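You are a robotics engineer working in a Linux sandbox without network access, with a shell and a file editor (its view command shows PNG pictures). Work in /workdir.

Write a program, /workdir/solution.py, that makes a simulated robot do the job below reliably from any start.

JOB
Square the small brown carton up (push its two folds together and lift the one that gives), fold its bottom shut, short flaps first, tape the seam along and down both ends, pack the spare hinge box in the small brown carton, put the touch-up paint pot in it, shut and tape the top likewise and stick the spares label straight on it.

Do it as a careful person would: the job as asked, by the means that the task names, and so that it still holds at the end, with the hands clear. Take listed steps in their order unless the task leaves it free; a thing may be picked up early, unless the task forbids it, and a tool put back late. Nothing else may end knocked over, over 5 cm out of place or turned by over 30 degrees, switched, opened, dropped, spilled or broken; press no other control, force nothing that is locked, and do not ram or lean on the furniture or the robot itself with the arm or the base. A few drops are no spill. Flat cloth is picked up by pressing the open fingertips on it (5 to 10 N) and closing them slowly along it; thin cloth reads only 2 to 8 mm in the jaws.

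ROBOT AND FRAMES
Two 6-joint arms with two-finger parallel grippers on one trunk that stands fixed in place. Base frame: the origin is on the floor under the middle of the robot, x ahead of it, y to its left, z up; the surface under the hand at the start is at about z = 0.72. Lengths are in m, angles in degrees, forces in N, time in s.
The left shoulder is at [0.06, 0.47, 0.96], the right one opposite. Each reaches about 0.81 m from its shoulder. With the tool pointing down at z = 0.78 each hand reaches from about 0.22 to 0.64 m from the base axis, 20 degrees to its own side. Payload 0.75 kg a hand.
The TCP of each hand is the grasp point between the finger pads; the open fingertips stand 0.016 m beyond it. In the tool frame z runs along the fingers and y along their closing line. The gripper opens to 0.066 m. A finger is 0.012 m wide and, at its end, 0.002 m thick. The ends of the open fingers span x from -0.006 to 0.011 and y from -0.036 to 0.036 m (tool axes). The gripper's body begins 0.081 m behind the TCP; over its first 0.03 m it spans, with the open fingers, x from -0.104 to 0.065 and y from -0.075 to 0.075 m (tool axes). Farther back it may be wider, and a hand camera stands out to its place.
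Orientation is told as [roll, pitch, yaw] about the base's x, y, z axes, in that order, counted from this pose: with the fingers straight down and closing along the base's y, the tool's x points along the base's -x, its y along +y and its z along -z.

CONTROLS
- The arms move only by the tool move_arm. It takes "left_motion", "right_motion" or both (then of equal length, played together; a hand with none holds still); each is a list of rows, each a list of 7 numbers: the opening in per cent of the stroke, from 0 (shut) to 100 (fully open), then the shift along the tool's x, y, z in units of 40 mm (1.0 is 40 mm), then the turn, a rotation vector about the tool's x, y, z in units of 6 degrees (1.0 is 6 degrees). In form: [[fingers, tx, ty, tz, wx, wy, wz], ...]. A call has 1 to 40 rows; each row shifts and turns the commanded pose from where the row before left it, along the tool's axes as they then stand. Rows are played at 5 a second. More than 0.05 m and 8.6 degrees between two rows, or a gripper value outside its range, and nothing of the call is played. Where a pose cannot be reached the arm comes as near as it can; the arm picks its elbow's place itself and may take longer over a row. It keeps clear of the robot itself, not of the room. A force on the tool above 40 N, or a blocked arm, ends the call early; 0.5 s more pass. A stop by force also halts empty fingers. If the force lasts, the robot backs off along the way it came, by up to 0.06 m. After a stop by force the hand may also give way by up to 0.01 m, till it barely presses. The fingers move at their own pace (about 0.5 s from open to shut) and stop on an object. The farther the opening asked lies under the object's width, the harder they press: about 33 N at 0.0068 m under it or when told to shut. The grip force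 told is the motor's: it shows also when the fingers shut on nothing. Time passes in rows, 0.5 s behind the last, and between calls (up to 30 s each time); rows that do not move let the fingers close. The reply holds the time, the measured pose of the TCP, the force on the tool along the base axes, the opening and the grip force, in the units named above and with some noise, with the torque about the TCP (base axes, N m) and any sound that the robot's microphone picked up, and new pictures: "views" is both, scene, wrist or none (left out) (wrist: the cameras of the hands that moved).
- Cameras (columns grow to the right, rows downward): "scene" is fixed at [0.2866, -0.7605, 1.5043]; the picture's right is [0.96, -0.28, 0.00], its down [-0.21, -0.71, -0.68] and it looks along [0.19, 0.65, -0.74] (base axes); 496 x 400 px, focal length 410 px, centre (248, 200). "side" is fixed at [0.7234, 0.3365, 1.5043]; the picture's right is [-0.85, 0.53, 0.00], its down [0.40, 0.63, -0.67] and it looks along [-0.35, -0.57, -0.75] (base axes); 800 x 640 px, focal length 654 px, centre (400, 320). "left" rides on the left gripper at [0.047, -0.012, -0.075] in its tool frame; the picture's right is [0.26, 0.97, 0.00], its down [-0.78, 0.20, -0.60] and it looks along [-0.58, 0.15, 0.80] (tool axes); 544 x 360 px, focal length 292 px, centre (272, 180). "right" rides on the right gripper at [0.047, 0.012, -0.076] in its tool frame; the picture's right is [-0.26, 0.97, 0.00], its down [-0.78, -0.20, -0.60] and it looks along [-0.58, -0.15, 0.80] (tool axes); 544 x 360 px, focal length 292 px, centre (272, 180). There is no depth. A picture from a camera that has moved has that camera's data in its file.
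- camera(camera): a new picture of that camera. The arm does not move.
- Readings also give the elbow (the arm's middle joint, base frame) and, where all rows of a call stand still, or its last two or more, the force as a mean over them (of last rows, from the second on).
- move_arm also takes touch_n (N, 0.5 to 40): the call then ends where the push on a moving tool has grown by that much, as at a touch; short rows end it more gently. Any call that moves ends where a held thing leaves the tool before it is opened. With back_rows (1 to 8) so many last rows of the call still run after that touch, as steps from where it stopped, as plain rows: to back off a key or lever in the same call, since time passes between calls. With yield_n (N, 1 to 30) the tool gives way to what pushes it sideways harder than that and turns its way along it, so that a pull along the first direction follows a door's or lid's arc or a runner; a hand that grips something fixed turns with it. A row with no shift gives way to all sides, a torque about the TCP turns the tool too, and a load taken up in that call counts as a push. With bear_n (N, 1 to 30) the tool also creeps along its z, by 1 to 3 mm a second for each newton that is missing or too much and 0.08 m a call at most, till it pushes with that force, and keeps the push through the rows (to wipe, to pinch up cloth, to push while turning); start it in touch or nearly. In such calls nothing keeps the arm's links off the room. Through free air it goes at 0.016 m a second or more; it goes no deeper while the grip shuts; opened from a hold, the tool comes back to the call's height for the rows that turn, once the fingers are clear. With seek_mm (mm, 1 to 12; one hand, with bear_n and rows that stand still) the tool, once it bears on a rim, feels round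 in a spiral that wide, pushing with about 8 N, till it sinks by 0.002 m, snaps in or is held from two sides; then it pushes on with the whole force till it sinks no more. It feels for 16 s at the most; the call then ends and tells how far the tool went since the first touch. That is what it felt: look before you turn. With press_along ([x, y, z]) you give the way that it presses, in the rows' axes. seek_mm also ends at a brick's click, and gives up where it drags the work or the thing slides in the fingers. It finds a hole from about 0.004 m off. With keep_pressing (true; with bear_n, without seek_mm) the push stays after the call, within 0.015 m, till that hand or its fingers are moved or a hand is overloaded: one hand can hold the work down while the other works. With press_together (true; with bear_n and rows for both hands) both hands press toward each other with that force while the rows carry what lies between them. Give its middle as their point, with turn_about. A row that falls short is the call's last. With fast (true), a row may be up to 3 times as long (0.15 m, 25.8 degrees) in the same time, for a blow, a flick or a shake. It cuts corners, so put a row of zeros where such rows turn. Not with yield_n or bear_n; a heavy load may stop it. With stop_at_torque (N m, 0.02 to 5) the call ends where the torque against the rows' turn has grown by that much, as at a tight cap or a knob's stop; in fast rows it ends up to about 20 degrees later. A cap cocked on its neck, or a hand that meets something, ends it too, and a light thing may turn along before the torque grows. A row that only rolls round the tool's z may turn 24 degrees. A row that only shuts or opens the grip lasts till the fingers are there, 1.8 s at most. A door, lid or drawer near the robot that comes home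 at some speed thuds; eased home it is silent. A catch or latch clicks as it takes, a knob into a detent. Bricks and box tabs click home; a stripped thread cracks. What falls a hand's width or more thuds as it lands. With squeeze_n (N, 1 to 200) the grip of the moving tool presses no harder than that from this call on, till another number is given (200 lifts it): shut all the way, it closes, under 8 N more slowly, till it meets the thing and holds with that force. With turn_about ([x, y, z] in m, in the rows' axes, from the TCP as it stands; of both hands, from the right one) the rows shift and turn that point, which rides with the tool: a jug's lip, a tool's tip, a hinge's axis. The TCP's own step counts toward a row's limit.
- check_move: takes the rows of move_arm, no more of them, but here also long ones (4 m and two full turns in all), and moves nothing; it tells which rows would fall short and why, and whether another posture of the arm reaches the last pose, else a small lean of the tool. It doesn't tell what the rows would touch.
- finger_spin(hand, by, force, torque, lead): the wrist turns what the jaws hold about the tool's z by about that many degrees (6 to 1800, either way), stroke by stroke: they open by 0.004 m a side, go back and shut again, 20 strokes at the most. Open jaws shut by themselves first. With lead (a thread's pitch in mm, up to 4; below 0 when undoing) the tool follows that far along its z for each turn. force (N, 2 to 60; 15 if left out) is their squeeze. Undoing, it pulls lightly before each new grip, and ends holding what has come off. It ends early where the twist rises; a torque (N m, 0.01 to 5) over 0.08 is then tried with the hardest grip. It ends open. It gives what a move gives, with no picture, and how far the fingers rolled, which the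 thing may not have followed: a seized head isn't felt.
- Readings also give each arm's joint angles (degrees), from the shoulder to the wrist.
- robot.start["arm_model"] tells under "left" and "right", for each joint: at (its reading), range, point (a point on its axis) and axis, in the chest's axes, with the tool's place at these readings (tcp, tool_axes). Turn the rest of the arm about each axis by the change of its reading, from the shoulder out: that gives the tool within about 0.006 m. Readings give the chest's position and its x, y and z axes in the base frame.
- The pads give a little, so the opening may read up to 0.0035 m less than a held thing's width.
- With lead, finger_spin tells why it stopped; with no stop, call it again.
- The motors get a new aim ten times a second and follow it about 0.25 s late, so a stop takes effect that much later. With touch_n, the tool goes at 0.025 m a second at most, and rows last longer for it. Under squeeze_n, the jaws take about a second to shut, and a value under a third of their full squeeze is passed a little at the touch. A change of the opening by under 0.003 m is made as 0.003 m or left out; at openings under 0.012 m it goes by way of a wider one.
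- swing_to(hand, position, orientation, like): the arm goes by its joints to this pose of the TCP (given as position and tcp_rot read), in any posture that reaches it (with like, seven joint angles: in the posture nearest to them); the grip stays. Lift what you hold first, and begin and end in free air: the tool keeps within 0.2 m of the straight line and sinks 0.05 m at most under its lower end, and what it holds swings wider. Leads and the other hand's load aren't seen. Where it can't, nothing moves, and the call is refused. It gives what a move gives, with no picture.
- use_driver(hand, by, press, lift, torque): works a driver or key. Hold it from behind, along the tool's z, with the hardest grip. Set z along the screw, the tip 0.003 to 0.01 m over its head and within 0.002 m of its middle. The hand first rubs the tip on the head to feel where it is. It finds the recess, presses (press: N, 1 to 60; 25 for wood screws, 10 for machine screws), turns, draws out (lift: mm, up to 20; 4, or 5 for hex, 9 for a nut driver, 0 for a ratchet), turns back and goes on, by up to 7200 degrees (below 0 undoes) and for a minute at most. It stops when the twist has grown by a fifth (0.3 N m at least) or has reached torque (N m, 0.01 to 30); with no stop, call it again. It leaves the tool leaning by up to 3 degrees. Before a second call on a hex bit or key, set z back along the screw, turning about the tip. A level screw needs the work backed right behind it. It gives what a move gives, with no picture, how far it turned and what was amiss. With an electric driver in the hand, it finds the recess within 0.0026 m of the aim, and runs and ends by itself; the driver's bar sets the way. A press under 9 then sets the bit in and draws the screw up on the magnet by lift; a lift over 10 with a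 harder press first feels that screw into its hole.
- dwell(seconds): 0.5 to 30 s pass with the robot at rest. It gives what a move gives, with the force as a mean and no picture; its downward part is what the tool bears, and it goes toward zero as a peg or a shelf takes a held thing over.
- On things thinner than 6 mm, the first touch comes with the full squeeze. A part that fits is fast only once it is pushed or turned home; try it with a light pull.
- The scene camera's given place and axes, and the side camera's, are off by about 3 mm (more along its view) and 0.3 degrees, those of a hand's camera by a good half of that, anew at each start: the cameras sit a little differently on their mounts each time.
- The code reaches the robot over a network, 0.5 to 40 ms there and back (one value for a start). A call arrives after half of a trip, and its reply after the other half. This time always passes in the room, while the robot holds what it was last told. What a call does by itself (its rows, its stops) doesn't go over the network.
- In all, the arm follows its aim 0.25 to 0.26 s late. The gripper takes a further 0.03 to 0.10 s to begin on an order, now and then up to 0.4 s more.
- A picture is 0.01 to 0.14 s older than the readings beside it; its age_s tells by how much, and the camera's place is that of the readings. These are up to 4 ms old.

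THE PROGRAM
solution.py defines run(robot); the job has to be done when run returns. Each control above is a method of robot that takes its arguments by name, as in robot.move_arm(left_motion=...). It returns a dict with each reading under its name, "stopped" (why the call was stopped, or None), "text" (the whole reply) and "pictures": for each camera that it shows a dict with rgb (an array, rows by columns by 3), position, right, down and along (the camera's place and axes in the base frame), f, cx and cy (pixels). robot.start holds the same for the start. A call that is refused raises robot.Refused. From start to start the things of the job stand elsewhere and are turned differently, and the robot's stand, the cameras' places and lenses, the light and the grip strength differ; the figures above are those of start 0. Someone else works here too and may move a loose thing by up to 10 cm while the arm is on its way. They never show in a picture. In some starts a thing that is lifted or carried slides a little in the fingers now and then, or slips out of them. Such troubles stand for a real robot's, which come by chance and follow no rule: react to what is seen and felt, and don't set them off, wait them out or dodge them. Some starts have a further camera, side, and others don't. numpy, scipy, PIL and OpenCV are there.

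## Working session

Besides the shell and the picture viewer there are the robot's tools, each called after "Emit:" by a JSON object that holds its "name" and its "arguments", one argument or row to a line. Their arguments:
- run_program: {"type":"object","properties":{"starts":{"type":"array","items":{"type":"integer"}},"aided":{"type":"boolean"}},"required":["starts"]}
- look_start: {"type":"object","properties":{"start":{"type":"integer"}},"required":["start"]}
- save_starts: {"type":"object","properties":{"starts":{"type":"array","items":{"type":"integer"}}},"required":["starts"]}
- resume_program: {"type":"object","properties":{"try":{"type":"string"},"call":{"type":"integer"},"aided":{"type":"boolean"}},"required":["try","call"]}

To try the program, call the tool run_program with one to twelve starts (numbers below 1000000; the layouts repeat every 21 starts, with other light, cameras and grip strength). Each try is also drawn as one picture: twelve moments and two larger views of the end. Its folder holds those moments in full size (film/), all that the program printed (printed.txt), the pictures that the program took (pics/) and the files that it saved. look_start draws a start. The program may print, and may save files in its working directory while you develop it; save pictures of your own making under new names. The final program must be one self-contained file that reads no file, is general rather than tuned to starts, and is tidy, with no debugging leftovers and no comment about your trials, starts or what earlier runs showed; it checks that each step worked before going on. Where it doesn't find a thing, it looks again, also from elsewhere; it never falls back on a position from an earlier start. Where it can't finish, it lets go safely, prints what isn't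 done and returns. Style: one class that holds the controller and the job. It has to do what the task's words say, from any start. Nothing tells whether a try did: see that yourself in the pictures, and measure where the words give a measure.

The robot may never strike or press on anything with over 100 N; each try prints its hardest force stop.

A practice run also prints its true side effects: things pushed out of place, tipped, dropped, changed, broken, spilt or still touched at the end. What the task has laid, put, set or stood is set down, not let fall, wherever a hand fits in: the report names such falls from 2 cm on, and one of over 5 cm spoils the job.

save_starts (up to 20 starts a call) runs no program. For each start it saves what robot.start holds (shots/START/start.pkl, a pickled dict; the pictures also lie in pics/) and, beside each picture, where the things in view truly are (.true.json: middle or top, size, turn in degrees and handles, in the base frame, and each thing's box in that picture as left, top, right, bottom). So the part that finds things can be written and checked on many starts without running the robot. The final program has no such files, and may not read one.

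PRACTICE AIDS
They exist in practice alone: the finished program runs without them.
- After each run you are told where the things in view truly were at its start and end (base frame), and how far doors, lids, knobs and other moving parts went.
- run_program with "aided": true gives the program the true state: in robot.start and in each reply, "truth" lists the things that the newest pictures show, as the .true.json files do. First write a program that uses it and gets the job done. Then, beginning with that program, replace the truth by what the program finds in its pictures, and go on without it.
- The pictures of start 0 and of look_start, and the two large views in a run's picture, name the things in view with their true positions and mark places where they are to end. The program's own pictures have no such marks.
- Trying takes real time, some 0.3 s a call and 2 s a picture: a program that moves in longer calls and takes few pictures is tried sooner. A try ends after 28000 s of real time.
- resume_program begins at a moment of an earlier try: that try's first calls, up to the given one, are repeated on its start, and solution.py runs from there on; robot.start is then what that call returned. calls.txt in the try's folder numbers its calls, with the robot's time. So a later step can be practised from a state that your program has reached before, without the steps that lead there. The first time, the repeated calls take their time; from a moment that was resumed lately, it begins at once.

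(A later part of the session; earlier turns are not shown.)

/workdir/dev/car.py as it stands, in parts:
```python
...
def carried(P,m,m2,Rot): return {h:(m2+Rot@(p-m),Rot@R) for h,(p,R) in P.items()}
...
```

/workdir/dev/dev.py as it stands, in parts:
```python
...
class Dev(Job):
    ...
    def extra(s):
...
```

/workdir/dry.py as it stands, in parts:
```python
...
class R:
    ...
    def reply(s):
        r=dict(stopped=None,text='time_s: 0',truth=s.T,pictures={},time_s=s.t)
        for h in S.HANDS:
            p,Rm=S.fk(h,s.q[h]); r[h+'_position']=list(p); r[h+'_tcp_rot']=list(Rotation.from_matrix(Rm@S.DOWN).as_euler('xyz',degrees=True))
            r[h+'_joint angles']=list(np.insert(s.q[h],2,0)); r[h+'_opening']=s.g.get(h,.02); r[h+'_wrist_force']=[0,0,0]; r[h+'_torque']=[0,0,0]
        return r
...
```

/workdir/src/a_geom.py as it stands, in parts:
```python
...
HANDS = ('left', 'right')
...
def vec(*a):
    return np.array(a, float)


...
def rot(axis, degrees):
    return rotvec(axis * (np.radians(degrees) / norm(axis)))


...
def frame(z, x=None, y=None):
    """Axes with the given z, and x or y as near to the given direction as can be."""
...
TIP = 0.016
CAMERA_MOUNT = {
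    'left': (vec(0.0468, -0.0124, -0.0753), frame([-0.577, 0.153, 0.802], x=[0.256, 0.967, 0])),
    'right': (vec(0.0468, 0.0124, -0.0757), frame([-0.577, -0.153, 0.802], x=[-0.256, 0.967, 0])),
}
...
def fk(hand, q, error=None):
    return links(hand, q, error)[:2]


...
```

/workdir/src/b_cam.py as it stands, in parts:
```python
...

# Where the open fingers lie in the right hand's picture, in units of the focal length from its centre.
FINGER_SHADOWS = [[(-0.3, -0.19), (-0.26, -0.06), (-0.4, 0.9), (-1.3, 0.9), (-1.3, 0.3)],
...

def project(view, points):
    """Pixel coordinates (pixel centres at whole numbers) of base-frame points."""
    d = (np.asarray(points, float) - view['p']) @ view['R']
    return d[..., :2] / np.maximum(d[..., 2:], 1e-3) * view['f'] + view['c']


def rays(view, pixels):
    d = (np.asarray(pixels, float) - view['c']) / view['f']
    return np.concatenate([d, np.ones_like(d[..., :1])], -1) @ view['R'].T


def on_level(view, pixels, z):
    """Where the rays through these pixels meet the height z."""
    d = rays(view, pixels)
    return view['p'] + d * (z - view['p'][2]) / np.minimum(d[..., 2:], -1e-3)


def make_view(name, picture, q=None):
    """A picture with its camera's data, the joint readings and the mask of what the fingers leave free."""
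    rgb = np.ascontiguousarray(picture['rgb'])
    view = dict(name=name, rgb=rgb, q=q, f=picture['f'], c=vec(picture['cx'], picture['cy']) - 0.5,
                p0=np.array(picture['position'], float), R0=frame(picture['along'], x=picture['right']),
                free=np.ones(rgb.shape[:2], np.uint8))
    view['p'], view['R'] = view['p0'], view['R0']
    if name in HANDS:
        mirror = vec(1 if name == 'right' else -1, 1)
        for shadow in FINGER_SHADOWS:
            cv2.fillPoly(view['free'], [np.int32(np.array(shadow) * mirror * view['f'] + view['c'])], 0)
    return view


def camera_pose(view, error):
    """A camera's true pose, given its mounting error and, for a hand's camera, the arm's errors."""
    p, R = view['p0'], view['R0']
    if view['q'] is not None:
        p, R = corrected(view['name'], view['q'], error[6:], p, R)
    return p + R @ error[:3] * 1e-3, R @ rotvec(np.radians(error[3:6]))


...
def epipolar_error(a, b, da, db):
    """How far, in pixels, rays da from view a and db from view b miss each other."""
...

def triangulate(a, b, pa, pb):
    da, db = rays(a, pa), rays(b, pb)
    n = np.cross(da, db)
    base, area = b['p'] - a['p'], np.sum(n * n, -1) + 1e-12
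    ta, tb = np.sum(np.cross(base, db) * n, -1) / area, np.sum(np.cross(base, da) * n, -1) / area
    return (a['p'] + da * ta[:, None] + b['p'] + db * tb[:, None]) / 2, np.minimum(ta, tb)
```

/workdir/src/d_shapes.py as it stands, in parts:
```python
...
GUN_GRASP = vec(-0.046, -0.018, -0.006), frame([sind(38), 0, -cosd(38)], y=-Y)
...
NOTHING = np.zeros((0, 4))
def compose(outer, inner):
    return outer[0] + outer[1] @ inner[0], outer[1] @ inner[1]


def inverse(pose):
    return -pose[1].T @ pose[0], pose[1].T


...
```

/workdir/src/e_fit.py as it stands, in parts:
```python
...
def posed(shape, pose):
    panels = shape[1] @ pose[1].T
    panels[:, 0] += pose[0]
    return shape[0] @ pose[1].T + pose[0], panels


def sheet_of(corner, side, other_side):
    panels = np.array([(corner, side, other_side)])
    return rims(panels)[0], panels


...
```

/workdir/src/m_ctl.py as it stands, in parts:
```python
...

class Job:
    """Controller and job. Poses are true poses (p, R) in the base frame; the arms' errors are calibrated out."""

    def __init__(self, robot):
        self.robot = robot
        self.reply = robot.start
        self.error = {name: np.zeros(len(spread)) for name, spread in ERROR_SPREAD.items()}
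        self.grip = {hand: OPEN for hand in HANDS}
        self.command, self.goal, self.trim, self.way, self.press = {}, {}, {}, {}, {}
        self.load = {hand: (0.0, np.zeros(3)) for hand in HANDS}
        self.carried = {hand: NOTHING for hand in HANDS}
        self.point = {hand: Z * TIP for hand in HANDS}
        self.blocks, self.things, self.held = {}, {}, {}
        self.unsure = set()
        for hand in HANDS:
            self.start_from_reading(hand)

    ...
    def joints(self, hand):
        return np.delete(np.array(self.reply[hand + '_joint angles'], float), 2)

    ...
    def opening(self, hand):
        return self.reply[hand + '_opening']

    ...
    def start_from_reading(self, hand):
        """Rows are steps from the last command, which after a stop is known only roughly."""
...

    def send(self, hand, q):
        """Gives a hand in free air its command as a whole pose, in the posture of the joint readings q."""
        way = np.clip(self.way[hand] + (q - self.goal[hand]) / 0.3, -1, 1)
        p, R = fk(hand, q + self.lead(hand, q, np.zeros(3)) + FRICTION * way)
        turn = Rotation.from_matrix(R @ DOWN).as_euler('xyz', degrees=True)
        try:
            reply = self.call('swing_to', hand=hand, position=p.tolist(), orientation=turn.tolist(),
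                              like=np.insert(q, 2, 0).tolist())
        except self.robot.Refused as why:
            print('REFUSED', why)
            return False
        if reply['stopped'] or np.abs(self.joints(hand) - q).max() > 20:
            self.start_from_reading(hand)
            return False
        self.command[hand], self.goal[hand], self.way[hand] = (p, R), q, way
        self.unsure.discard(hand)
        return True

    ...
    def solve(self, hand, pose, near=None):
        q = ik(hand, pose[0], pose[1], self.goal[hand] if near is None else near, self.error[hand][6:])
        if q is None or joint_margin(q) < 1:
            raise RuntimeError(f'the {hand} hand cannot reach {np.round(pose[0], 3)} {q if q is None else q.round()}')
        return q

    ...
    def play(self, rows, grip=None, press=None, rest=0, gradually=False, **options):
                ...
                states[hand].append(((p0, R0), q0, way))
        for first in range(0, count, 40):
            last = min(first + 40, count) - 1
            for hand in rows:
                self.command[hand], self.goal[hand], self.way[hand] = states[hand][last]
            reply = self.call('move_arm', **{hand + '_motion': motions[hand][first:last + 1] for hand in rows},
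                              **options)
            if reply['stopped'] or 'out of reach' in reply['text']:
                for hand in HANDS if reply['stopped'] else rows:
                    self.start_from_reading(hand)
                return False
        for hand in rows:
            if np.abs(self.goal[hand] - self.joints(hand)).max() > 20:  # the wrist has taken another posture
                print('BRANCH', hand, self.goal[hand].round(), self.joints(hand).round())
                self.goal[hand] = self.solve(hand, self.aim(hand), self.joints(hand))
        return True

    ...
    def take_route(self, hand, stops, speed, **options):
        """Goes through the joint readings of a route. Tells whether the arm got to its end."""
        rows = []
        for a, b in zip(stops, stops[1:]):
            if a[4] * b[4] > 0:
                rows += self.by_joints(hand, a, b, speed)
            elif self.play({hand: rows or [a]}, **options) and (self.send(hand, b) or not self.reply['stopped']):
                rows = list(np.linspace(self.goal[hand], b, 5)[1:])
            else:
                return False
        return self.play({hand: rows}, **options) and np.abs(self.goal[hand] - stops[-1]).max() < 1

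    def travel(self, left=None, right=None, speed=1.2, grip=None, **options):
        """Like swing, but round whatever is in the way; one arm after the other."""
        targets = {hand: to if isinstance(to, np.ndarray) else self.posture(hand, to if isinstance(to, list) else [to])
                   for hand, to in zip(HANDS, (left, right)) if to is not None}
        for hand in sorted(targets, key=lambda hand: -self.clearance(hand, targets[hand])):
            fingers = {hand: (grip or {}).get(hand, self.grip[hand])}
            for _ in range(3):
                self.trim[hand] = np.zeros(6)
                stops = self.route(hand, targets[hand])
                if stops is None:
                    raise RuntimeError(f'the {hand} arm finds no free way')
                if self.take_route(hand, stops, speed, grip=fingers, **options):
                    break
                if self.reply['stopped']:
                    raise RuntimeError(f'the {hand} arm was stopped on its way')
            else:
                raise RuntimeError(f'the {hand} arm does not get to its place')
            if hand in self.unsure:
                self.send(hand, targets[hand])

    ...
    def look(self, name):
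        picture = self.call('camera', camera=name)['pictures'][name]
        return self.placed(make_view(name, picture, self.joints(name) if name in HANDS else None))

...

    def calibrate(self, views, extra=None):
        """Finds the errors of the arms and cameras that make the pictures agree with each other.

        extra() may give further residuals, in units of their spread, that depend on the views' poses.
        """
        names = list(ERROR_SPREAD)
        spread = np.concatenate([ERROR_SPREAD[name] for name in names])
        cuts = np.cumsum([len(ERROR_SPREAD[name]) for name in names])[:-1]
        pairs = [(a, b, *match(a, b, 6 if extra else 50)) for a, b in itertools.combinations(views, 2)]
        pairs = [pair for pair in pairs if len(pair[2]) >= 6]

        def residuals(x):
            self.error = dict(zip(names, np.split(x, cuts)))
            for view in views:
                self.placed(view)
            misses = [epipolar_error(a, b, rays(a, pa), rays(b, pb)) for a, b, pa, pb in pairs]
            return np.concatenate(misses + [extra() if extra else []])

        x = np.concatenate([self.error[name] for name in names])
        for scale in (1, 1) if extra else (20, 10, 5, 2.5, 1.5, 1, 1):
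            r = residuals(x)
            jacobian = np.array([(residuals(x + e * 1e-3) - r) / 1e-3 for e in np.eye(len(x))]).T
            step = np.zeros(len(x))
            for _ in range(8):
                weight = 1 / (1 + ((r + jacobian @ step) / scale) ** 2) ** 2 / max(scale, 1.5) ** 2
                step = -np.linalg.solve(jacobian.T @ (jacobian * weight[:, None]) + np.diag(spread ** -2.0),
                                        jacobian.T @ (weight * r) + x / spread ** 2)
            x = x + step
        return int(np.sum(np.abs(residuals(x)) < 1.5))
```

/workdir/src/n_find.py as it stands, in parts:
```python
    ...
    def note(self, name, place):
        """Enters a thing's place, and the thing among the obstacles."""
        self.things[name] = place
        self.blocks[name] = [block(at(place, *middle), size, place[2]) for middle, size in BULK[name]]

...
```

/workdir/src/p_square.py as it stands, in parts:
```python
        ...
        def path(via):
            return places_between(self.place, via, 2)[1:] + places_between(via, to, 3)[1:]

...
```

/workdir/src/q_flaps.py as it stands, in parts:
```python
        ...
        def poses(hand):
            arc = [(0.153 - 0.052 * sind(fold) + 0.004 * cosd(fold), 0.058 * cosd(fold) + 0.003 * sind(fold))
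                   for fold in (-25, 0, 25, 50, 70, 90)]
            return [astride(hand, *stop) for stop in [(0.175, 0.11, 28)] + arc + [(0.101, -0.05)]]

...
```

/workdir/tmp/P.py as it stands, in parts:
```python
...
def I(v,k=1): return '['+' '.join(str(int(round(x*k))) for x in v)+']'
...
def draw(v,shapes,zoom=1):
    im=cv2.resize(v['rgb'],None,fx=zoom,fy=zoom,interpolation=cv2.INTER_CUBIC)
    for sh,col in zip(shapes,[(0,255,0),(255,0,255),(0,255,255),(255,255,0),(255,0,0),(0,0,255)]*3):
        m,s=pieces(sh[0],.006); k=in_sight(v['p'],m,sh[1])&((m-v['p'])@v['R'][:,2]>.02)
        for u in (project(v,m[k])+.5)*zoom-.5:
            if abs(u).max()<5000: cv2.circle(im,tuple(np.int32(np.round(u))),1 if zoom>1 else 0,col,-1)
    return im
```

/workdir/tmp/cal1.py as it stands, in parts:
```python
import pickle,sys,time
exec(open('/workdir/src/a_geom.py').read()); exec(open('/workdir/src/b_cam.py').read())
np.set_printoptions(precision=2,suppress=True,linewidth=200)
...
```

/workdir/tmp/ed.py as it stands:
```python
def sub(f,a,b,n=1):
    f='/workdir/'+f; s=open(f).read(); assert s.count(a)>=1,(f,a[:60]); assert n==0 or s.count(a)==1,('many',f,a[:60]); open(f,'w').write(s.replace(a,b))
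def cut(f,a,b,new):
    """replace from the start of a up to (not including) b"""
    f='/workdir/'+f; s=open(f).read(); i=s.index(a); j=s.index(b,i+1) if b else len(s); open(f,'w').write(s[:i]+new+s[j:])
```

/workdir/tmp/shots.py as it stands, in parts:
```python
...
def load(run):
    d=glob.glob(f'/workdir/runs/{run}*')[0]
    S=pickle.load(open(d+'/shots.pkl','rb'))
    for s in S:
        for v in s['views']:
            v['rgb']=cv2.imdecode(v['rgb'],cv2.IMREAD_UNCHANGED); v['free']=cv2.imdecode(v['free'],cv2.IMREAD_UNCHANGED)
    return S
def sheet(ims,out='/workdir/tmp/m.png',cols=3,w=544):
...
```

```bash
cd /workdir && cat dry.py dryall.sh tmp/P.py tmp/t6.py tmp/t8.py tmp/t10.py tmp/shots.py tmp/ed.py; cat runs/073_start7/printed.txt | head -80
```

```text
#!/usr/bin/env python3
"""dry.py [start] : run solution.py against a kinematic stand-in (no physics) to catch reach errors"""
import sys,pickle,base64,os,numpy as np,importlib.util,glob,json
from scipy.spatial.transform import Rotation
sp=importlib.util.spec_from_file_location('sol','/workdir/solution.py'); S=importlib.util.module_from_spec(sp); sp.loader.exec_module(S)
os.chdir('/workdir/tmp')
class R:
    class Refused(Exception): pass
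    def __init__(s):
        i=int(sys.argv[1]) if len(sys.argv)>1 else 10
        st=pickle.load(open(f'/workdir/shots/{i}/start.pkl','rb')); s.pics=st['pictures']; s.g={}
        s.q={h:np.delete(np.array(st[h+'_joint angles']),2) for h in S.HANDS}
        T={}
        if getattr(S,'STATE',None):
            d=pickle.loads(base64.b64decode(S.STATE)); s.q={h:d['goal'][h].copy() for h in S.HANDS}; s.cmd=dict(d['command'])
        else:
            s.cmd={h:S.fk(h,s.q[h]) for h in S.HANDS}
            for f in glob.glob(f'/workdir/shots/{i}/pics/*.true.json'):
                for t in json.load(open(f))['things']: T[t['name']]=t
            if 'small brown carton' not in T:
                w=T['small brown carton left wall']; ax=-np.array(w['axis']); p=np.array(w['centre'])-.035*np.cross([0,0,1],ax)
                T['small brown carton']=dict(name='small brown carton',centre=list(p),yaw=S.heading(ax)-90,tilt=0)
            T.setdefault('red tape gun',dict(name='red tape gun',centre=[.47,-.58,.749],yaw=0))
            T.setdefault('carton leaflet',dict(name='carton leaflet',centre=[.68,-.2,.85],yaw=-90))
        s.T=list(T.values()); s.t=0; s.start=s.reply(); s.start['pictures']=s.pics
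    def reply(s):
        r=dict(stopped=None,text='time_s: 0',truth=s.T,pictures={},time_s=s.t)
        for h in S.HANDS:
            p,Rm=S.fk(h,s.q[h]); r[h+'_position']=list(p); r[h+'_tcp_rot']=list(Rotation.from_matrix(Rm@S.DOWN).as_euler('xyz',degrees=True))
            r[h+'_joint angles']=list(np.insert(s.q[h],2,0)); r[h+'_opening']=s.g.get(h,.02); r[h+'_wrist_force']=[0,0,0]; r[h+'_torque']=[0,0,0]
        return r
    def move_arm(s,**k):
        for h in S.HANDS:
            for row in k.get(h+'_motion') or []:
                p,Rm=s.cmd[h]; s.cmd[h]=p,Rm=p+Rm@np.array(row[1:4])*.04,Rm@S.rotvec(np.radians(np.array(row[4:])*6))
                c=S.ik_all(h,p,Rm)
                if c: s.q[h]=min(c,key=lambda q:np.abs(q-s.q[h]).sum())-S.joint_torques(h,s.q[h],S.Z*6,-S.Z*.14)/S.STIFFNESS
        s.t+=.5+.2*max(len(k.get(h+'_motion') or []) for h in S.HANDS)
        for h in S.HANDS:
            if k.get(h+'_motion'):
                import traceback; names=[f.name for f in traceback.extract_stack()]
                s.g[h]=max(k[h+'_motion'][-1][0]*.00066,.0217 if 'take_gun' in names else .052 if 'pack' in names else .003)
        return s.reply()
    def swing_to(s,hand,position,orientation,like):
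        s.q[hand]=np.delete(np.array(like),2); s.cmd[hand]=S.fk(hand,s.q[hand]); s.t+=2; print('swing_to',hand,s.q[hand].round()); return s.reply()
    def camera(s,camera): r=s.reply(); r['pictures']={camera:s.pics[camera]}; return r
    def dwell(s,seconds): return s.reply()
S.run(R())
#!/bin/bash
cd /workdir; seq 0 19 | xargs -P2 -I{} sh -c './dry.py {} | grep "ERR\|WARN\|BRANCH" | cut -c1-260 | sed "s/^/{}: /"'
exec(open('/workdir/tmp/S.py').read())
import time,pickle,os
sys.path.insert(0,'/workdir/tmp')
from shots import load,sheet
NAMES=dict(box='spare hinge box',pot='touch-up paint pot',gun='red tape gun',feeder='spares label',leaflet='carton leaflet')
def I(v,k=1): return '['+' '.join(str(int(round(x*k))) for x in v)+']'
def PL(p): return I((p[0]*1000,p[1]*1000,*p[2:]))
def true_carton(T):
    C=T['C']; shear=T['C left wall']['now']
    if C['tilt']<30 or C['tilt']>150: return dict(lying=True,place=vec(*C['centre'][:2],wrap(C['yaw']+90)),shear=shear)
    g=lambda k:vec(*T['C '+k]['centre']); l,r=g('left wall'),g('right wall'); m=(l+r)/2
    a=(r-l)*vec(1,1,0); sign=1 if a[0]-a[1]>0 else -1; a=a*sign
    up='bottom' if g('back bottom flap')[2]>g('back top flap')[2] else 'top'
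    side=lambda k:(g('back wall')-m)@np.cross(Z,a)>0
    order=['back' if not side(0) else 'front','left' if sign>0 else 'right','back' if side(0) else 'front','right' if sign>0 else 'left']
    return dict(lying=False,place=vec(*m[:2],heading(a)),shear=shear,rim=HIGH_RIM if m[2]>.82 else LOW_RIM,flaps=vec(*[T[f'C {k} {up} flap']['now'] for k in order]))
def draw(v,shapes,zoom=1):
    im=cv2.resize(v['rgb'],None,fx=zoom,fy=zoom,interpolation=cv2.INTER_CUBIC)
    for sh,col in zip(shapes,[(0,255,0),(255,0,255),(0,255,255),(255,255,0),(255,0,0),(0,0,255)]*3):
        m,s=pieces(sh[0],.006); k=in_sight(v['p'],m,sh[1])&((m-v['p'])@v['R'][:,2]>.02)
        for u in (project(v,m[k])+.5)*zoom-.5:
            if abs(u).max()<5000: cv2.circle(im,tuple(np.int32(np.round(u))),1 if zoom>1 else 0,col,-1)
    return im
exec(open('/workdir/tmp/P.py').read())
for run in sys.argv[1:]:
    s=load(run)[0]; V=s['views']; print(run)
    for name,h,span,step in (('carton',0,45,4),('box',0,90,15),('pot',0,0,1),('gun',0,180,8),('feeder',0,180,12),('leaflet',-90,48,4)):
        t0=time.time()
        if name=='carton': sh=lambda x:carton_shape(lying_panels(x,2)); t=true_carton(s['T'])['place']
        else: sh=lambda x:shape_at(name,x); t=s['T'][NAMES[name]]; t=vec(*t['centre'][:2],t['yaw'])
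        x,q=fit(V,sh,(.52 if name!='leaflet' else .75,-.26,h),(.24,.54,span),(.012,.012,step))
        e=x-t; e[2]=wrap(e[2],dict(box=180,pot=1).get(name,360))
        print('  ',name,PL(t),'err',PL(e),round(q,2),round(time.time()-t0,1),flush=True)
exec(open('/workdir/tmp/P.py').read())
for run in sys.argv[1:]:
  S=load(run); out={}
  for i,s in enumerate(S[1:],1):
    st,V,kind=s['state'],s['views'],s['kind']; t0=time.time()
    if kind=='carton':
        t=true_carton(s['T'])
        if st['lying']:
            x,q=fit(V,lambda x:carton_shape(lying_panels(x[:3],x[3])),(*st['place'],52),(.132,.132,16,50),(.012,.012,4,5)); e=x-(*t['place'],t['shear']); kind='lying'
        else:
            x,q=fit(V,lambda x:carton_shape(standing_panels(x[:3],st['rim'],st['flaps'],x[3])),(*st['place'],90),(.132,.132,24,0),(.012,.012,4,6)); e=x-(*t['place'],90)
    elif kind in SHAPES:
        t=s['T'][NAMES[kind]]; t=vec(*t['centre'][:2],t['yaw']); span,step=dict(box=(90,15),pot=(0,1),gun=(48,8),feeder=(48,12))[kind]
        x,q=fit(V,lambda x:shape_at(kind,x),t+(.004,.005,3),(.132,.132,span),(.012,.012,step)); e=x-t; e[2]=wrap(e[2],dict(box=180,pot=1).get(kind,360))
    else: continue
    bad=abs(e[:2]).max()>.011 or abs(e[2])>3 or (kind=='lying' and abs(e[3])>3)
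    out.setdefault(kind,[]).append(f'{q*100:.0f}'+(f'!{i}'+PL(e) if bad else ''))
    for v in V:
        for k in [k for k in v if k[0]=='edges']: del v[k]
  print(run,*[k+': '+' '.join(v) for k,v in out.items()],sep='\n   ',flush=True)
exec(open('/workdir/tmp/P.py').read())
ims=[]
for run in ('073_start0','073_start7','073_start11','072_start10'):
  for k,s in enumerate([s for s in load(run) if s['kind']=='gun held']):
    v=s['views'][0]; v['free'][:]=1; v['free'][200:]=0
    tool=compose((v['p'],v['R']),inverse(CAMERA_MOUNT['right'])); 
    e=s['state']['error']['right']; tool=fk('right',v['q'],e[6:])
    def in_hand(x): return compose((vec(x[0],x[3],x[1]),rot(Y,x[2])),inverse(GUN_GRASP))
    sh=lambda x:posed(SHAPES['gun'],compose(compose(tool,in_hand(x)),(-Z*GUN_HEIGHT,np.eye(3))))
    t0=time.time(); x,q=fit([v],sh,(0,0,-6,0),(.018,.018,16,0),(.002,.002,2,.002),plane=(tool[1][:,0],tool[1][:,2]))
    h=in_hand(x); T=s['in_hand']
    print(run,I(inverse(h)[0],1000),'GAM',round(np.degrees(np.arcsin(h[1][2,0])),1),'true',I(inverse(T)[0],1000),round(np.degrees(np.arcsin(T[1][2,0])),1),round(q,2),round(time.time()-t0,1))
    if k==1: ims.append(draw(v,[sh(x)],2)[:400])
sheet(ims,cols=2,w=800)
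import pickle,glob,cv2,numpy as np
def load(run):
    d=glob.glob(f'/workdir/runs/{run}*')[0]
    S=pickle.load(open(d+'/shots.pkl','rb'))
    for s in S:
        for v in s['views']:
            v['rgb']=cv2.imdecode(v['rgb'],cv2.IMREAD_UNCHANGED); v['free']=cv2.imdecode(v['free'],cv2.IMREAD_UNCHANGED)
    return S
def sheet(ims,out='/workdir/tmp/m.png',cols=3,w=544):
    ims=[cv2.resize(i,(w,int(i.shape[0]*w/i.shape[1])),interpolation=cv2.INTER_AREA if w<i.shape[1] else cv2.INTER_CUBIC) for i in ims]
    rows=[]
    for k in range(0,len(ims),cols):
        r=ims[k:k+cols]; h=max(i.shape[0] for i in r)
        r=[np.pad(i,((0,h-i.shape[0]),(0,0),(0,0))) for i in r]+[np.zeros((h,w,3),np.uint8)]*(cols-len(r))
        rows.append(np.hstack(r))
    cv2.imwrite(out,np.vstack(rows)[:,:,::-1])
def sub(f,a,b,n=1):
    f='/workdir/'+f; s=open(f).read(); assert s.count(a)>=1,(f,a[:60]); assert n==0 or s.count(a)==1,('many',f,a[:60]); open(f,'w').write(s.replace(a,b))
def cut(f,a,b,new):
    """replace from the start of a up to (not including) b"""
    f='/workdir/'+f; s=open(f).read(); i=s.index(a); j=s.index(b,i+1) if b else len(s); open(f,'w').write(s[:i]+new+s[j:])
cal 4251 [-0.7  0.  -0.6  3.3 -0.6  1.7] [-0.3  0.3  0.5  0.2  0.3  1. ]
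#38 square_up:1058 [333 -77 2] off [-2 3 2] 2 
  top C[335 -69 722] -88 t0 w79 [-1 4 7] [-5 -7 6]
#63 square_up:1058 [334 -68 2] off [1 1 0] 15 
#85 square_up:1058 [332 -172 3] off [-2 -7 1] 91 
#106 experiment:1679 [343 -80 -90] off [-7 0 0] 90 [0 0 0 0]
#121 shut_flaps:1278 [345 -79 -30] off [5 1 0] 91 [0 0 0 0]
#128 STOP fold_short_flaps:1232 stopped in row 9 (left hand): the held thing left the tool; the commanded pose is now the 
#133 STOP fold_short_flaps:1232 stopped in row 8 (right hand): the held thing left the tool; the commanded pose is now the
#143 shut_flaps:1283 [345 -82 -28] off [0 -4 2] 88 [0 104 0 96]
#158 shut_flaps:1293 [357 -74 -26] off [12 8 2] 88 [91 104 1 96]
#172 shut_flaps:1297 [356 -78 -26] off [-1 -3 0] 88 [90 104 90 96]
#186 gun in hand [-47 -19 -8] GAM 50
#189 gun in hand [-46 -15 -3] GAM 51
steep 95 [ 23.  25.  65.  31.  65. -48.]
#228 shut_and_tape:1420 [356 -71 -25] off [0 7 0] 88 [90 104 90 96]
  moved gun [7 4 -1]
#244 turn_over:1443 [360 -78 -4] off [5 2 0] 88 [90 103 90 96]
#278 experiment:1680 [334 -83 -4] off [5 2 0] 88 [0 0 1 0]
#303 experiment:1681 [334 -85 -4] off [0 -2 0] 88 [0 0 1 0]
#332 experiment:1681 [334 -85 -4] off [0 0 0] 88 [0 0 1 0]
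#347 shut_flaps:1278 [380 -86 -34] off [1 4 0] 88 [0 0 0 0]
#354 STOP fold_short_flaps:1232 stopped in row 10 (left hand): the held thing left the tool; the commanded pose is now the
#359 STOP fold_short_flaps:1232 stopped in row 8 (right hand): the held thing left the tool; the commanded pose is now the
#369 shut_flaps:1283 [381 -90 -33] off [1 -4 1] 88 [0 99 0 97]
#387 shut_flaps:1293 [391 -80 -32] off [10 10 1] 88 [90 99 2 97]
#401 shut_flaps:1297 [392 -81 -32] off [1 -1 0] 88 [90 99 90 97]
#415 gun in hand [-45 -19 -9] GAM 51
#418 gun in hand [-45 -16 -4] GAM 52
steep 101 [ 18.  33.  68.  37.  59. -52.]
#455 shut_and_tape:1420 [392 -80 -31] off [0 1 1] 88 [90 99 90 97]
  moved gun [11 5 0]
#487 experiment:1682 [393 -81 -32] off [1 -1 -1] 88 [90 99 90 97]
  moved feeder [19 -2 0]
#522 experiment:1682 [393 -82 -32] off [0 -1 0] 88 [90 99 90 97]
  moved feeder [-128 -148 -36]
```

```bash
cd /workdir && cat tmp/S.py && cat > tmp/t12.py <<'E'
exec(open('/workdir/tmp/P.py').read())
S=load('073_start7'); print([(i,s['kind']) for i,s in enumerate(S)])
def shadow(v,o):
    im=v['rgb'].copy(); mount,turn=CAMERA_MOUNT[v['name']]
    for side in (1,-1):
        pts=np.array([(x,side*(o/2+y),z) for xs,ys,z in (((-.007,.008),(-.001,.004),.018),((-.028,.028),(.003,.03),-.045)) for x in xs for y in ys])
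        u=project(dict(p=mount,R=turn,f=v['f'],c=v['c']),pts)
        cv2.polylines(im,[cv2.convexHull(np.int32(u))],True,(0,255,0),1)
    return im
g=lambda k:[s for s in S if s['kind']==k]
L=g('label held')[0]['views']
ims=[shadow(g('gun held')[0]['views'][0],.0217),shadow(g('carton')[2]['views'][0],.066),shadow(L[-1],.001),L[0]['rgb'],L[2]['rgb'],g('feeder')[0]['views'][0]['rgb']]
sheet(ims)
E
python3 tmp/t12.py; python3 - <<'E'
import json,glob
for i in range(0,20,3):
    T={}
    for f in glob.glob(f'/workdir/shots/{i}/pics/*.true.json'):
        for t in json.load(open(f))['things']: T[t['name']]=t
    print(i,[(n[:10],t['centre'][2]) for n,t in T.items() if 'small brown carton ' not in n and 'centre' in t])
E
```

```text
import importlib.util,numpy as np,glob,types,sys
np.set_printoptions(precision=3,suppress=True,linewidth=200)
sys.path.insert(0,'/workdir/dev')
exec(''.join(open(f).read() for f in sorted(glob.glob('/workdir/src/[a-y]_*.py'))))
[(0, 'survey'), (1, 'carton'), (2, 'carton'), (3, 'carton'), (4, 'carton'), (5, 'carton'), (6, 'carton'), (7, 'carton'), (8, 'carton'), (9, 'gun'), (10, 'gun'), (11, 'gun held'), (12, 'gun held'), (13, 'carton'), (14, 'tape'), (15, 'carton'), (16, 'carton'), (17, 'box'), (18, 'box'), (19, 'box held'), (20, 'box held'), (21, 'carton'), (22, 'pot'), (23, 'pot'), (24, 'pot held'), (25, 'pot held'), (26, 'carton'), (27, 'carton'), (28, 'carton'), (29, 'carton'), (30, 'carton'), (31, 'gun'), (32, 'gun'), (33, 'gun held'), (34, 'gun held'), (35, 'carton'), (36, 'tape'), (37, 'feeder'), (38, 'feeder'), (39, 'label held'), (40, 'carton'), (41, 'carton')]
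0 [('small brow', 0.722), ('spare hing', 0.741), ('touch-up p', 0.748), ('spares lab', 0.795), ('label feed', 0.757)]
3 [('spare hing', 0.741), ('touch-up p', 0.748), ('spares lab', 0.795), ('red tape g', 0.749), ('label feed', 0.757)]
6 [('small brow', 0.722), ('spare hing', 0.741), ('touch-up p', 0.748), ('spares lab', 0.795), ('label feed', 0.757)]
9 [('small brow', 0.722), ('spare hing', 0.741), ('touch-up p', 0.748), ('spares lab', 0.795)]
12 [('small brow', 0.722), ('spare hing', 0.741), ('touch-up p', 0.748), ('spares lab', 0.795), ('label feed', 0.757)]
15 [('small brow', 0.722), ('spare hing', 0.741), ('touch-up p', 0.748), ('spares lab', 0.795), ('label feed', 0.757), ('red tape g', 0.749)]
18 [('spare hing', 0.741), ('touch-up p', 0.748), ('spares lab', 0.795), ('label feed', 0.757)]
```

View /workdir/tmp/m.png

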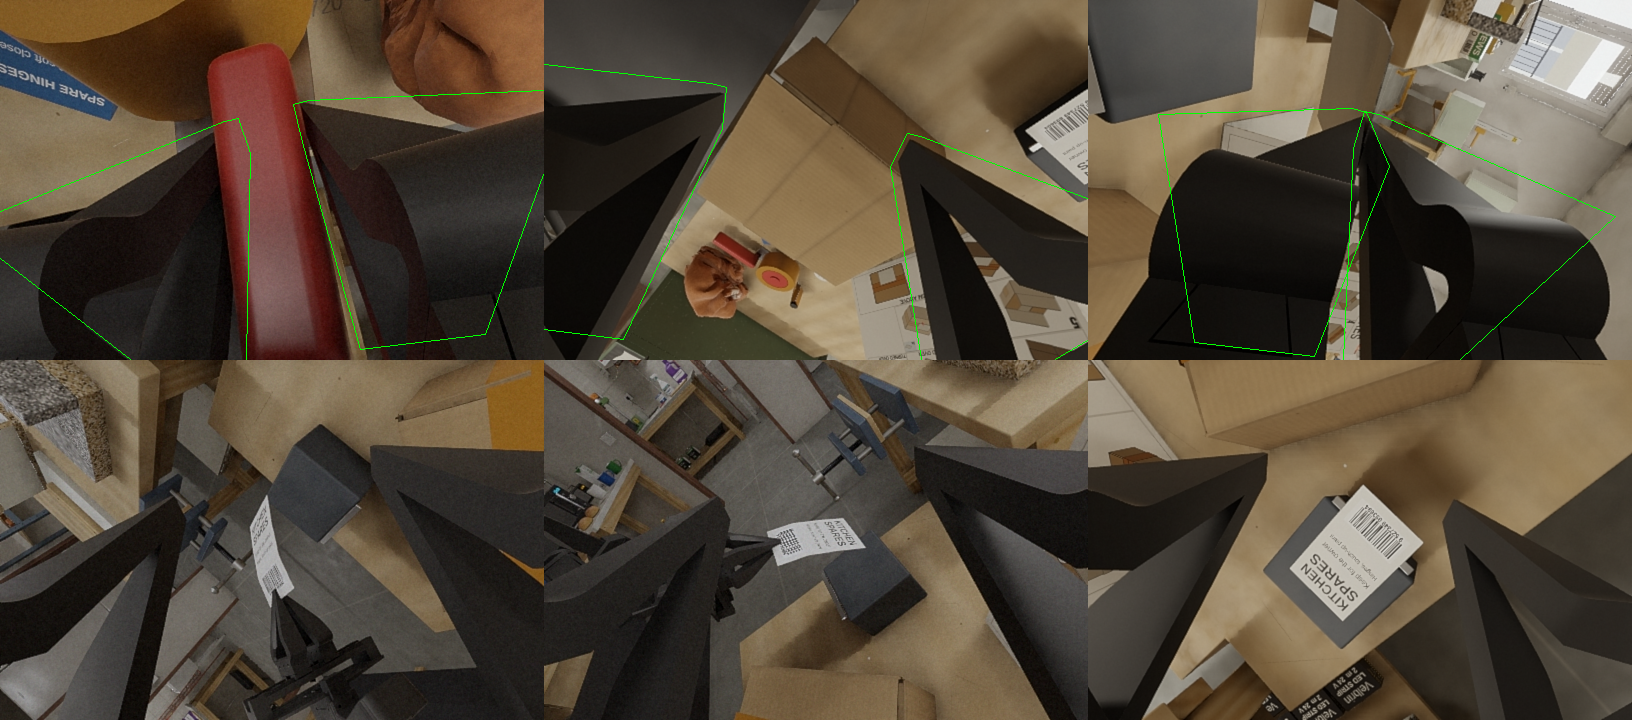

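```bash
cd /workdir && cat > tmp/t10.py <<'E'
exec(open('/workdir/tmp/P.py').read())
ims=[]
def handle_fit(v):
    mount,turn=CAMERA_MOUNT['right']; cam=dict(p=mount,R=turn,f=v['f'],c=v['c'])
    rgb=cv2.GaussianBlur(v['rgb'].astype(np.float32),(0,0),1.2); L=np.log(rgb+12)
    red=np.minimum(L[...,0]-L[...,1],1)-np.abs(L[...,1]-L[...,2])
    return red
for run in ('073_start0','073_start7','073_start11','072_start10'):
  for k,s in enumerate([s for s in load(run) if s['kind']=='gun held']):
    v=s['views'][0]; v['free'][:]=1
    e=s['state']['error']['right']; tool=fk('right',v['q'],e[6:])
    def in_hand(x): return compose((vec(x[0],x[3],x[1]),rot(Y,x[2])),inverse(GUN_GRASP))
    H=sheet_of((-0.1505, -0.028, 0.0165), X * 0.123, Y * 0.02)
    sh=lambda x:posed(H,compose(tool,in_hand(x)))
    t0=time.time(); x,q=fit([v],sh,(0,0,-6,0),(.012,.012,16,.004),(.002,.002,2,.002),plane=(tool[1][:,0],tool[1][:,2]))
    h=in_hand(x); T=s['in_hand']
    print(run,I(inverse(h)[0],1000),'GAM',round(np.degrees(np.arcsin(h[1][2,0])),1),'true',I(inverse(T)[0],1000),round(np.degrees(np.arcsin(T[1][2,0])),1),round(q,2),round(time.time()-t0,1))
    if k==1: ims.append(draw(v,[sh(x)],2)); r=handle_fit(v); ims.append(np.dstack([np.uint8(np.clip(r*255,0,255))]*3))
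sheet(ims,cols=4,w=440)
E
python3 tmp/t10.py
```

```text
073_start0 [-55 -18 -13] GAM 47.3 true [-54 -18 -10] 47.7 0.34 0.2
073_start0 [-55 -16 -13] GAM 48.1 true [-57 -16 -13] 46.9 0.32 0.2
073_start0 [-55 -18 -10] GAM 50.8 true [-54 -17 -7] 49.3 0.31 0.2
073_start0 [-56 -17 -9] GAM 52.3 true [-56 -16 -10] 48.8 0.3 0.2
073_start7 [-49 -16 -6] GAM 49.7 true [-47 -19 -8] 50.1 0.38 0.2
073_start7 [-64 -17 -7] GAM 51.4 true [-46 -15 -3] 51.4 0.27 0.2
073_start7 [-47 -16 -7] GAM 49.9 true [-45 -19 -9] 50.8 0.36 0.2
073_start7 [-47 -16 -9] GAM 51.3 true [-45 -16 -4] 52.3 0.31 0.2
073_start11 [-57 -18 -3] GAM 41.3 true [-48 -16 3] 41.6 0.36 0.2
073_start11 [-59 -16 -3] GAM 40.2 true [-53 -14 -7] 41.3 0.28 0.2
073_start11 [-55 -18 -8] GAM 44.8 true [-50 -15 -2] 44.8 0.32 0.2
073_start11 [-57 -16 -7] GAM 46.1 true [-54 -15 -13] 44.4 0.32 0.2
072_start10 [-50 -19 -5] GAM 40.2 true [-46 -19 -6] 41.0 0.33 0.2
072_start10 [-54 -18 7] GAM 43.5 true [-47 -18 -2] 40.7 0.24 0.2
072_start10 [-48 -19 -5] GAM 38.6 true [-44 -20 -7] 39.3 0.32 0.2
072_start10 [-48 -18 -4] GAM 38.2 true [-44 -17 -2] 39.0 0.32 0.2
```

View /workdir/tmp/m.png

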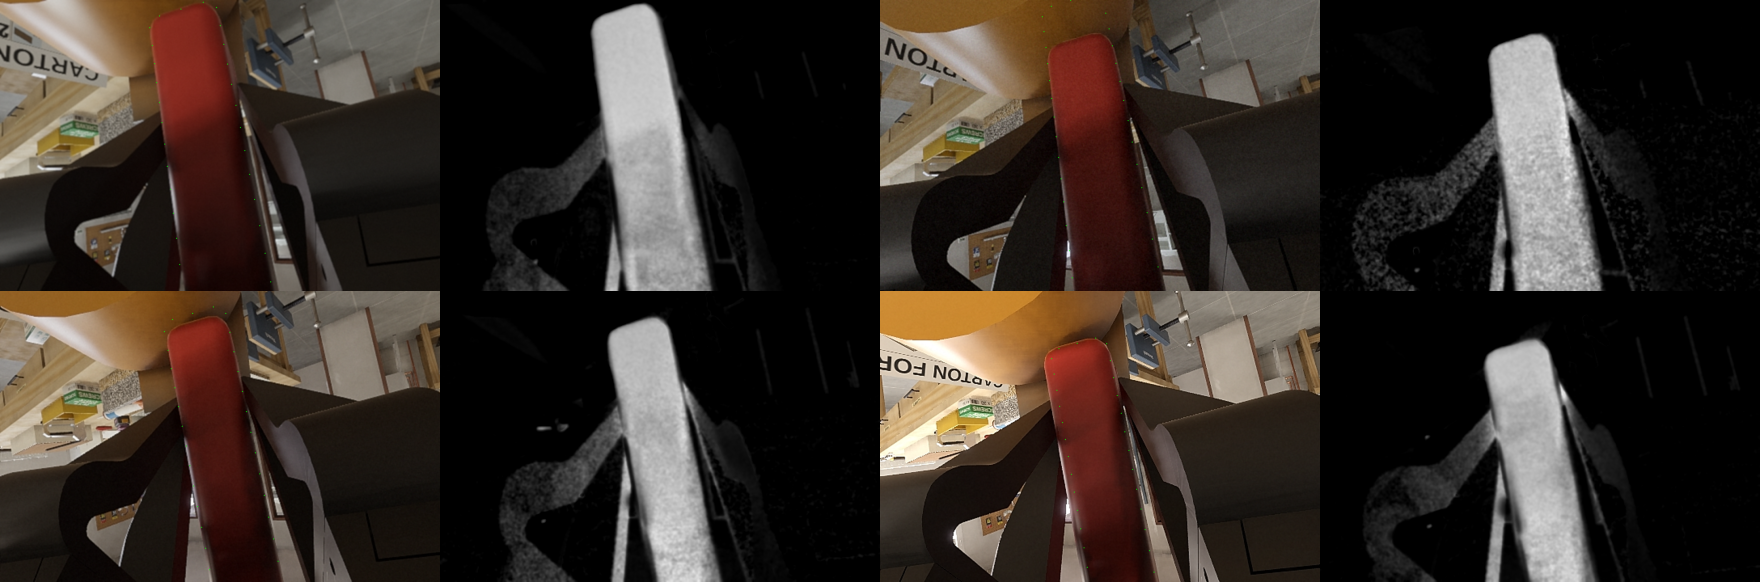

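```bash
cd /workdir && cp -r src old/src_073 && cat > tmp/e1.py <<'E'
import sys; sys.path.insert(0,'/workdir/tmp')
from ed import sub,cut
# ---------------- cameras: finger shadows from the opening
cut('src/b_cam.py','# Where the open fingers','def project','')
cut('src/b_cam.py','def make_view','def camera_pose','''def make_view(name, picture, q=None, opening=None):
    """A picture with its camera's data, the joint readings and the mask of what the fingers leave free."""
    rgb = np.ascontiguousarray(picture['rgb'])
    view = dict(name=name, rgb=rgb, q=q, f=picture['f'], c=vec(picture['cx'], picture['cy']) - 0.5,
                p0=np.array(picture['position'], float), R0=frame(picture['along'], x=picture['right']),
                free=np.ones(rgb.shape[:2], np.uint8))
    if name in HANDS:
        view['p'], view['R'] = CAMERA_MOUNT[name]
        for side in (1, -1):
            corners = (FINGER + Y * opening / 2) * vec(1, side, 1)
            cv2.fillConvexPoly(view['free'], cv2.convexHull(np.int32(project(view, corners))), 0)
    view['p'], view['R'] = view['p0'], view['R0']
    return view


''')
sub('src/b_cam.py','def project','''# The corners of a finger and its mount in the tool's axes, y counted from its pad.
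FINGER = np.array([(x, y, z) for xs, ys, z in (((-0.006, 0.008), (0, 0.004), 0.018), ((-0.025, 0.024), (0.003, 0.028), -0.045),
                                               ((-0.02, 0.015), (0.003, 0.05), -0.07)) for x in xs for y in ys])


def project''')
cut('src/b_cam.py','def on_level','def make_view','')
cut('src/b_cam.py','def triangulate',None,'')
s=open('/workdir/src/b_cam.py').read().rstrip()+'\n'; open('/workdir/src/b_cam.py','w').write(s)
f='src/m_ctl.py'
sub(f,'class Job:','''class Mishap(Exception):
    """Something did not go as planned."""


class Job:''')
sub(f,"self.blocks, self.things, self.held = {}, {}, {}\n        self.unsure = set()","self.held = {hand: None for hand in HANDS}\n        self.blocks, self.things, self.way_back = {}, {}, {}\n        self.unsure, self.done = set(), set()")
sub(f,"""        except self.robot.Refused as why:
            print('REFUSED', why)
            return False
        if reply['stopped'] or np.abs(self.joints(hand) - q).max() > 20:
            self.start_from_reading(hand)
            return False
""","""        except self.robot.Refused:
            return False
        if reply['stopped'] or np.abs(self.joints(hand) - q).max() > 20:
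            self.take_stop([hand])
            return False
""")
sub(f,"    def send(self, hand, q):",'''    def take_stop(self, hands):
        """Goes on from where a call has fallen short. Only a flap that leaves the fingers is no mishap."""
        why = self.reply['stopped'] or ''
        for hand in HANDS if why else hands:
            self.start_from_reading(hand)
        if 'left the tool' in why:
            hand = 'left' if 'left hand' in why else 'right' if 'right hand' in why else list(hands)[0]
            why = self.held[hand] and f'the {self.release(hand)} has slipped out of the fingers'
        if why:
            raise Mishap(why)

    def release(self, hand):
        """Notes that a hand is empty again, and tells what it held."""
        name, self.held[hand] = self.held[hand], None
        self.load[hand], self.carried[hand], self.point[hand] = (0.0, np.zeros(3)), NOTHING, Z * TIP
        if name in self.things:
            self.note(name, self.things[name])
        return name

    def send(self, hand, q):''')
sub(f,"""                for hand in HANDS if reply['stopped'] else rows:
                    self.start_from_reading(hand)
                return False""","""                self.take_stop(rows)
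                return False""")
sub(f,"                print('BRANCH', hand, self.goal[hand].round(), self.joints(hand).round())\n","")
sub(f,"(self.send(hand, b) or not self.reply['stopped']):\n                rows = list(np.linspace(self.goal[hand], b, 5)[1:])","True:\n                self.send(hand, b)\n                rows = list(np.linspace(self.goal[hand], b, 5)[1:])")
sub(f," and True:",":")
sub(f,"""                if self.reply['stopped']:
                    raise RuntimeError(f'the {hand} arm was stopped on its way')
""","")
sub(f,"make_view(name, picture, self.joints(name) if name in HANDS else None))","make_view(name, picture, *((self.joints(name), self.opening(name)) if name in HANDS else ())))")
sub(f,'''    def calibrate(self, views, extra=None):
        """Finds the errors of the arms and cameras that make the pictures agree with each other.

        extra() may give further residuals, in units of their spread, that depend on the views' poses.
        """''','''    def calibrate(self, views):
        """Finds the errors of the arms and cameras that make the pictures agree with each other."""''')
sub(f,"6 if extra else 50","50")
sub(f,"""            misses = [epipolar_error(a, b, rays(a, pa), rays(b, pb)) for a, b, pa, pb in pairs]
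            return np.concatenate(misses + [extra() if extra else []])""","""            return np.concatenate([epipolar_error(a, b, rays(a, pa), rays(b, pb)) for a, b, pa, pb in pairs])""")
sub(f,"(1, 1) if extra else ","")
for g in 'm_ctl n_find p_square q_flaps r_tape s_pack'.split():
    s=open(f'/workdir/src/{g}.py').read().replace('RuntimeError','Mishap'); open(f'/workdir/src/{g}.py','w').write(s)
E
python3 tmp/e1.py && grep -n "on_level\|triangulate" src/*.py dev/dev.py; cat > tmp/t12.py <<'E'
exec(open('/workdir/tmp/P.py').read())
S=load('073_start7')
def shadow(v,o):
    w=make_view(v['name'],dict(rgb=v['rgb'],f=v['f'],cx=v['c'][0]+.5,cy=v['c'][1]+.5,position=v['p0'],along=v['R0'][:,2],right=v['R0'][:,0]),v['q'],o)
    im=v['rgb'].copy(); im[w['free']==0,1]+=50; return im
g=lambda k:[s for s in S if s['kind']==k]
L=g('label held')[0]['views']
sheet([shadow(g('gun held')[0]['views'][0],.0217),shadow(g('carton')[2]['views'][0],.066),shadow(L[-1],.001),shadow(L[0],.066)],cols=4,w=400)
E
python3 tmp/t12.py
```

```text
(no output)
```

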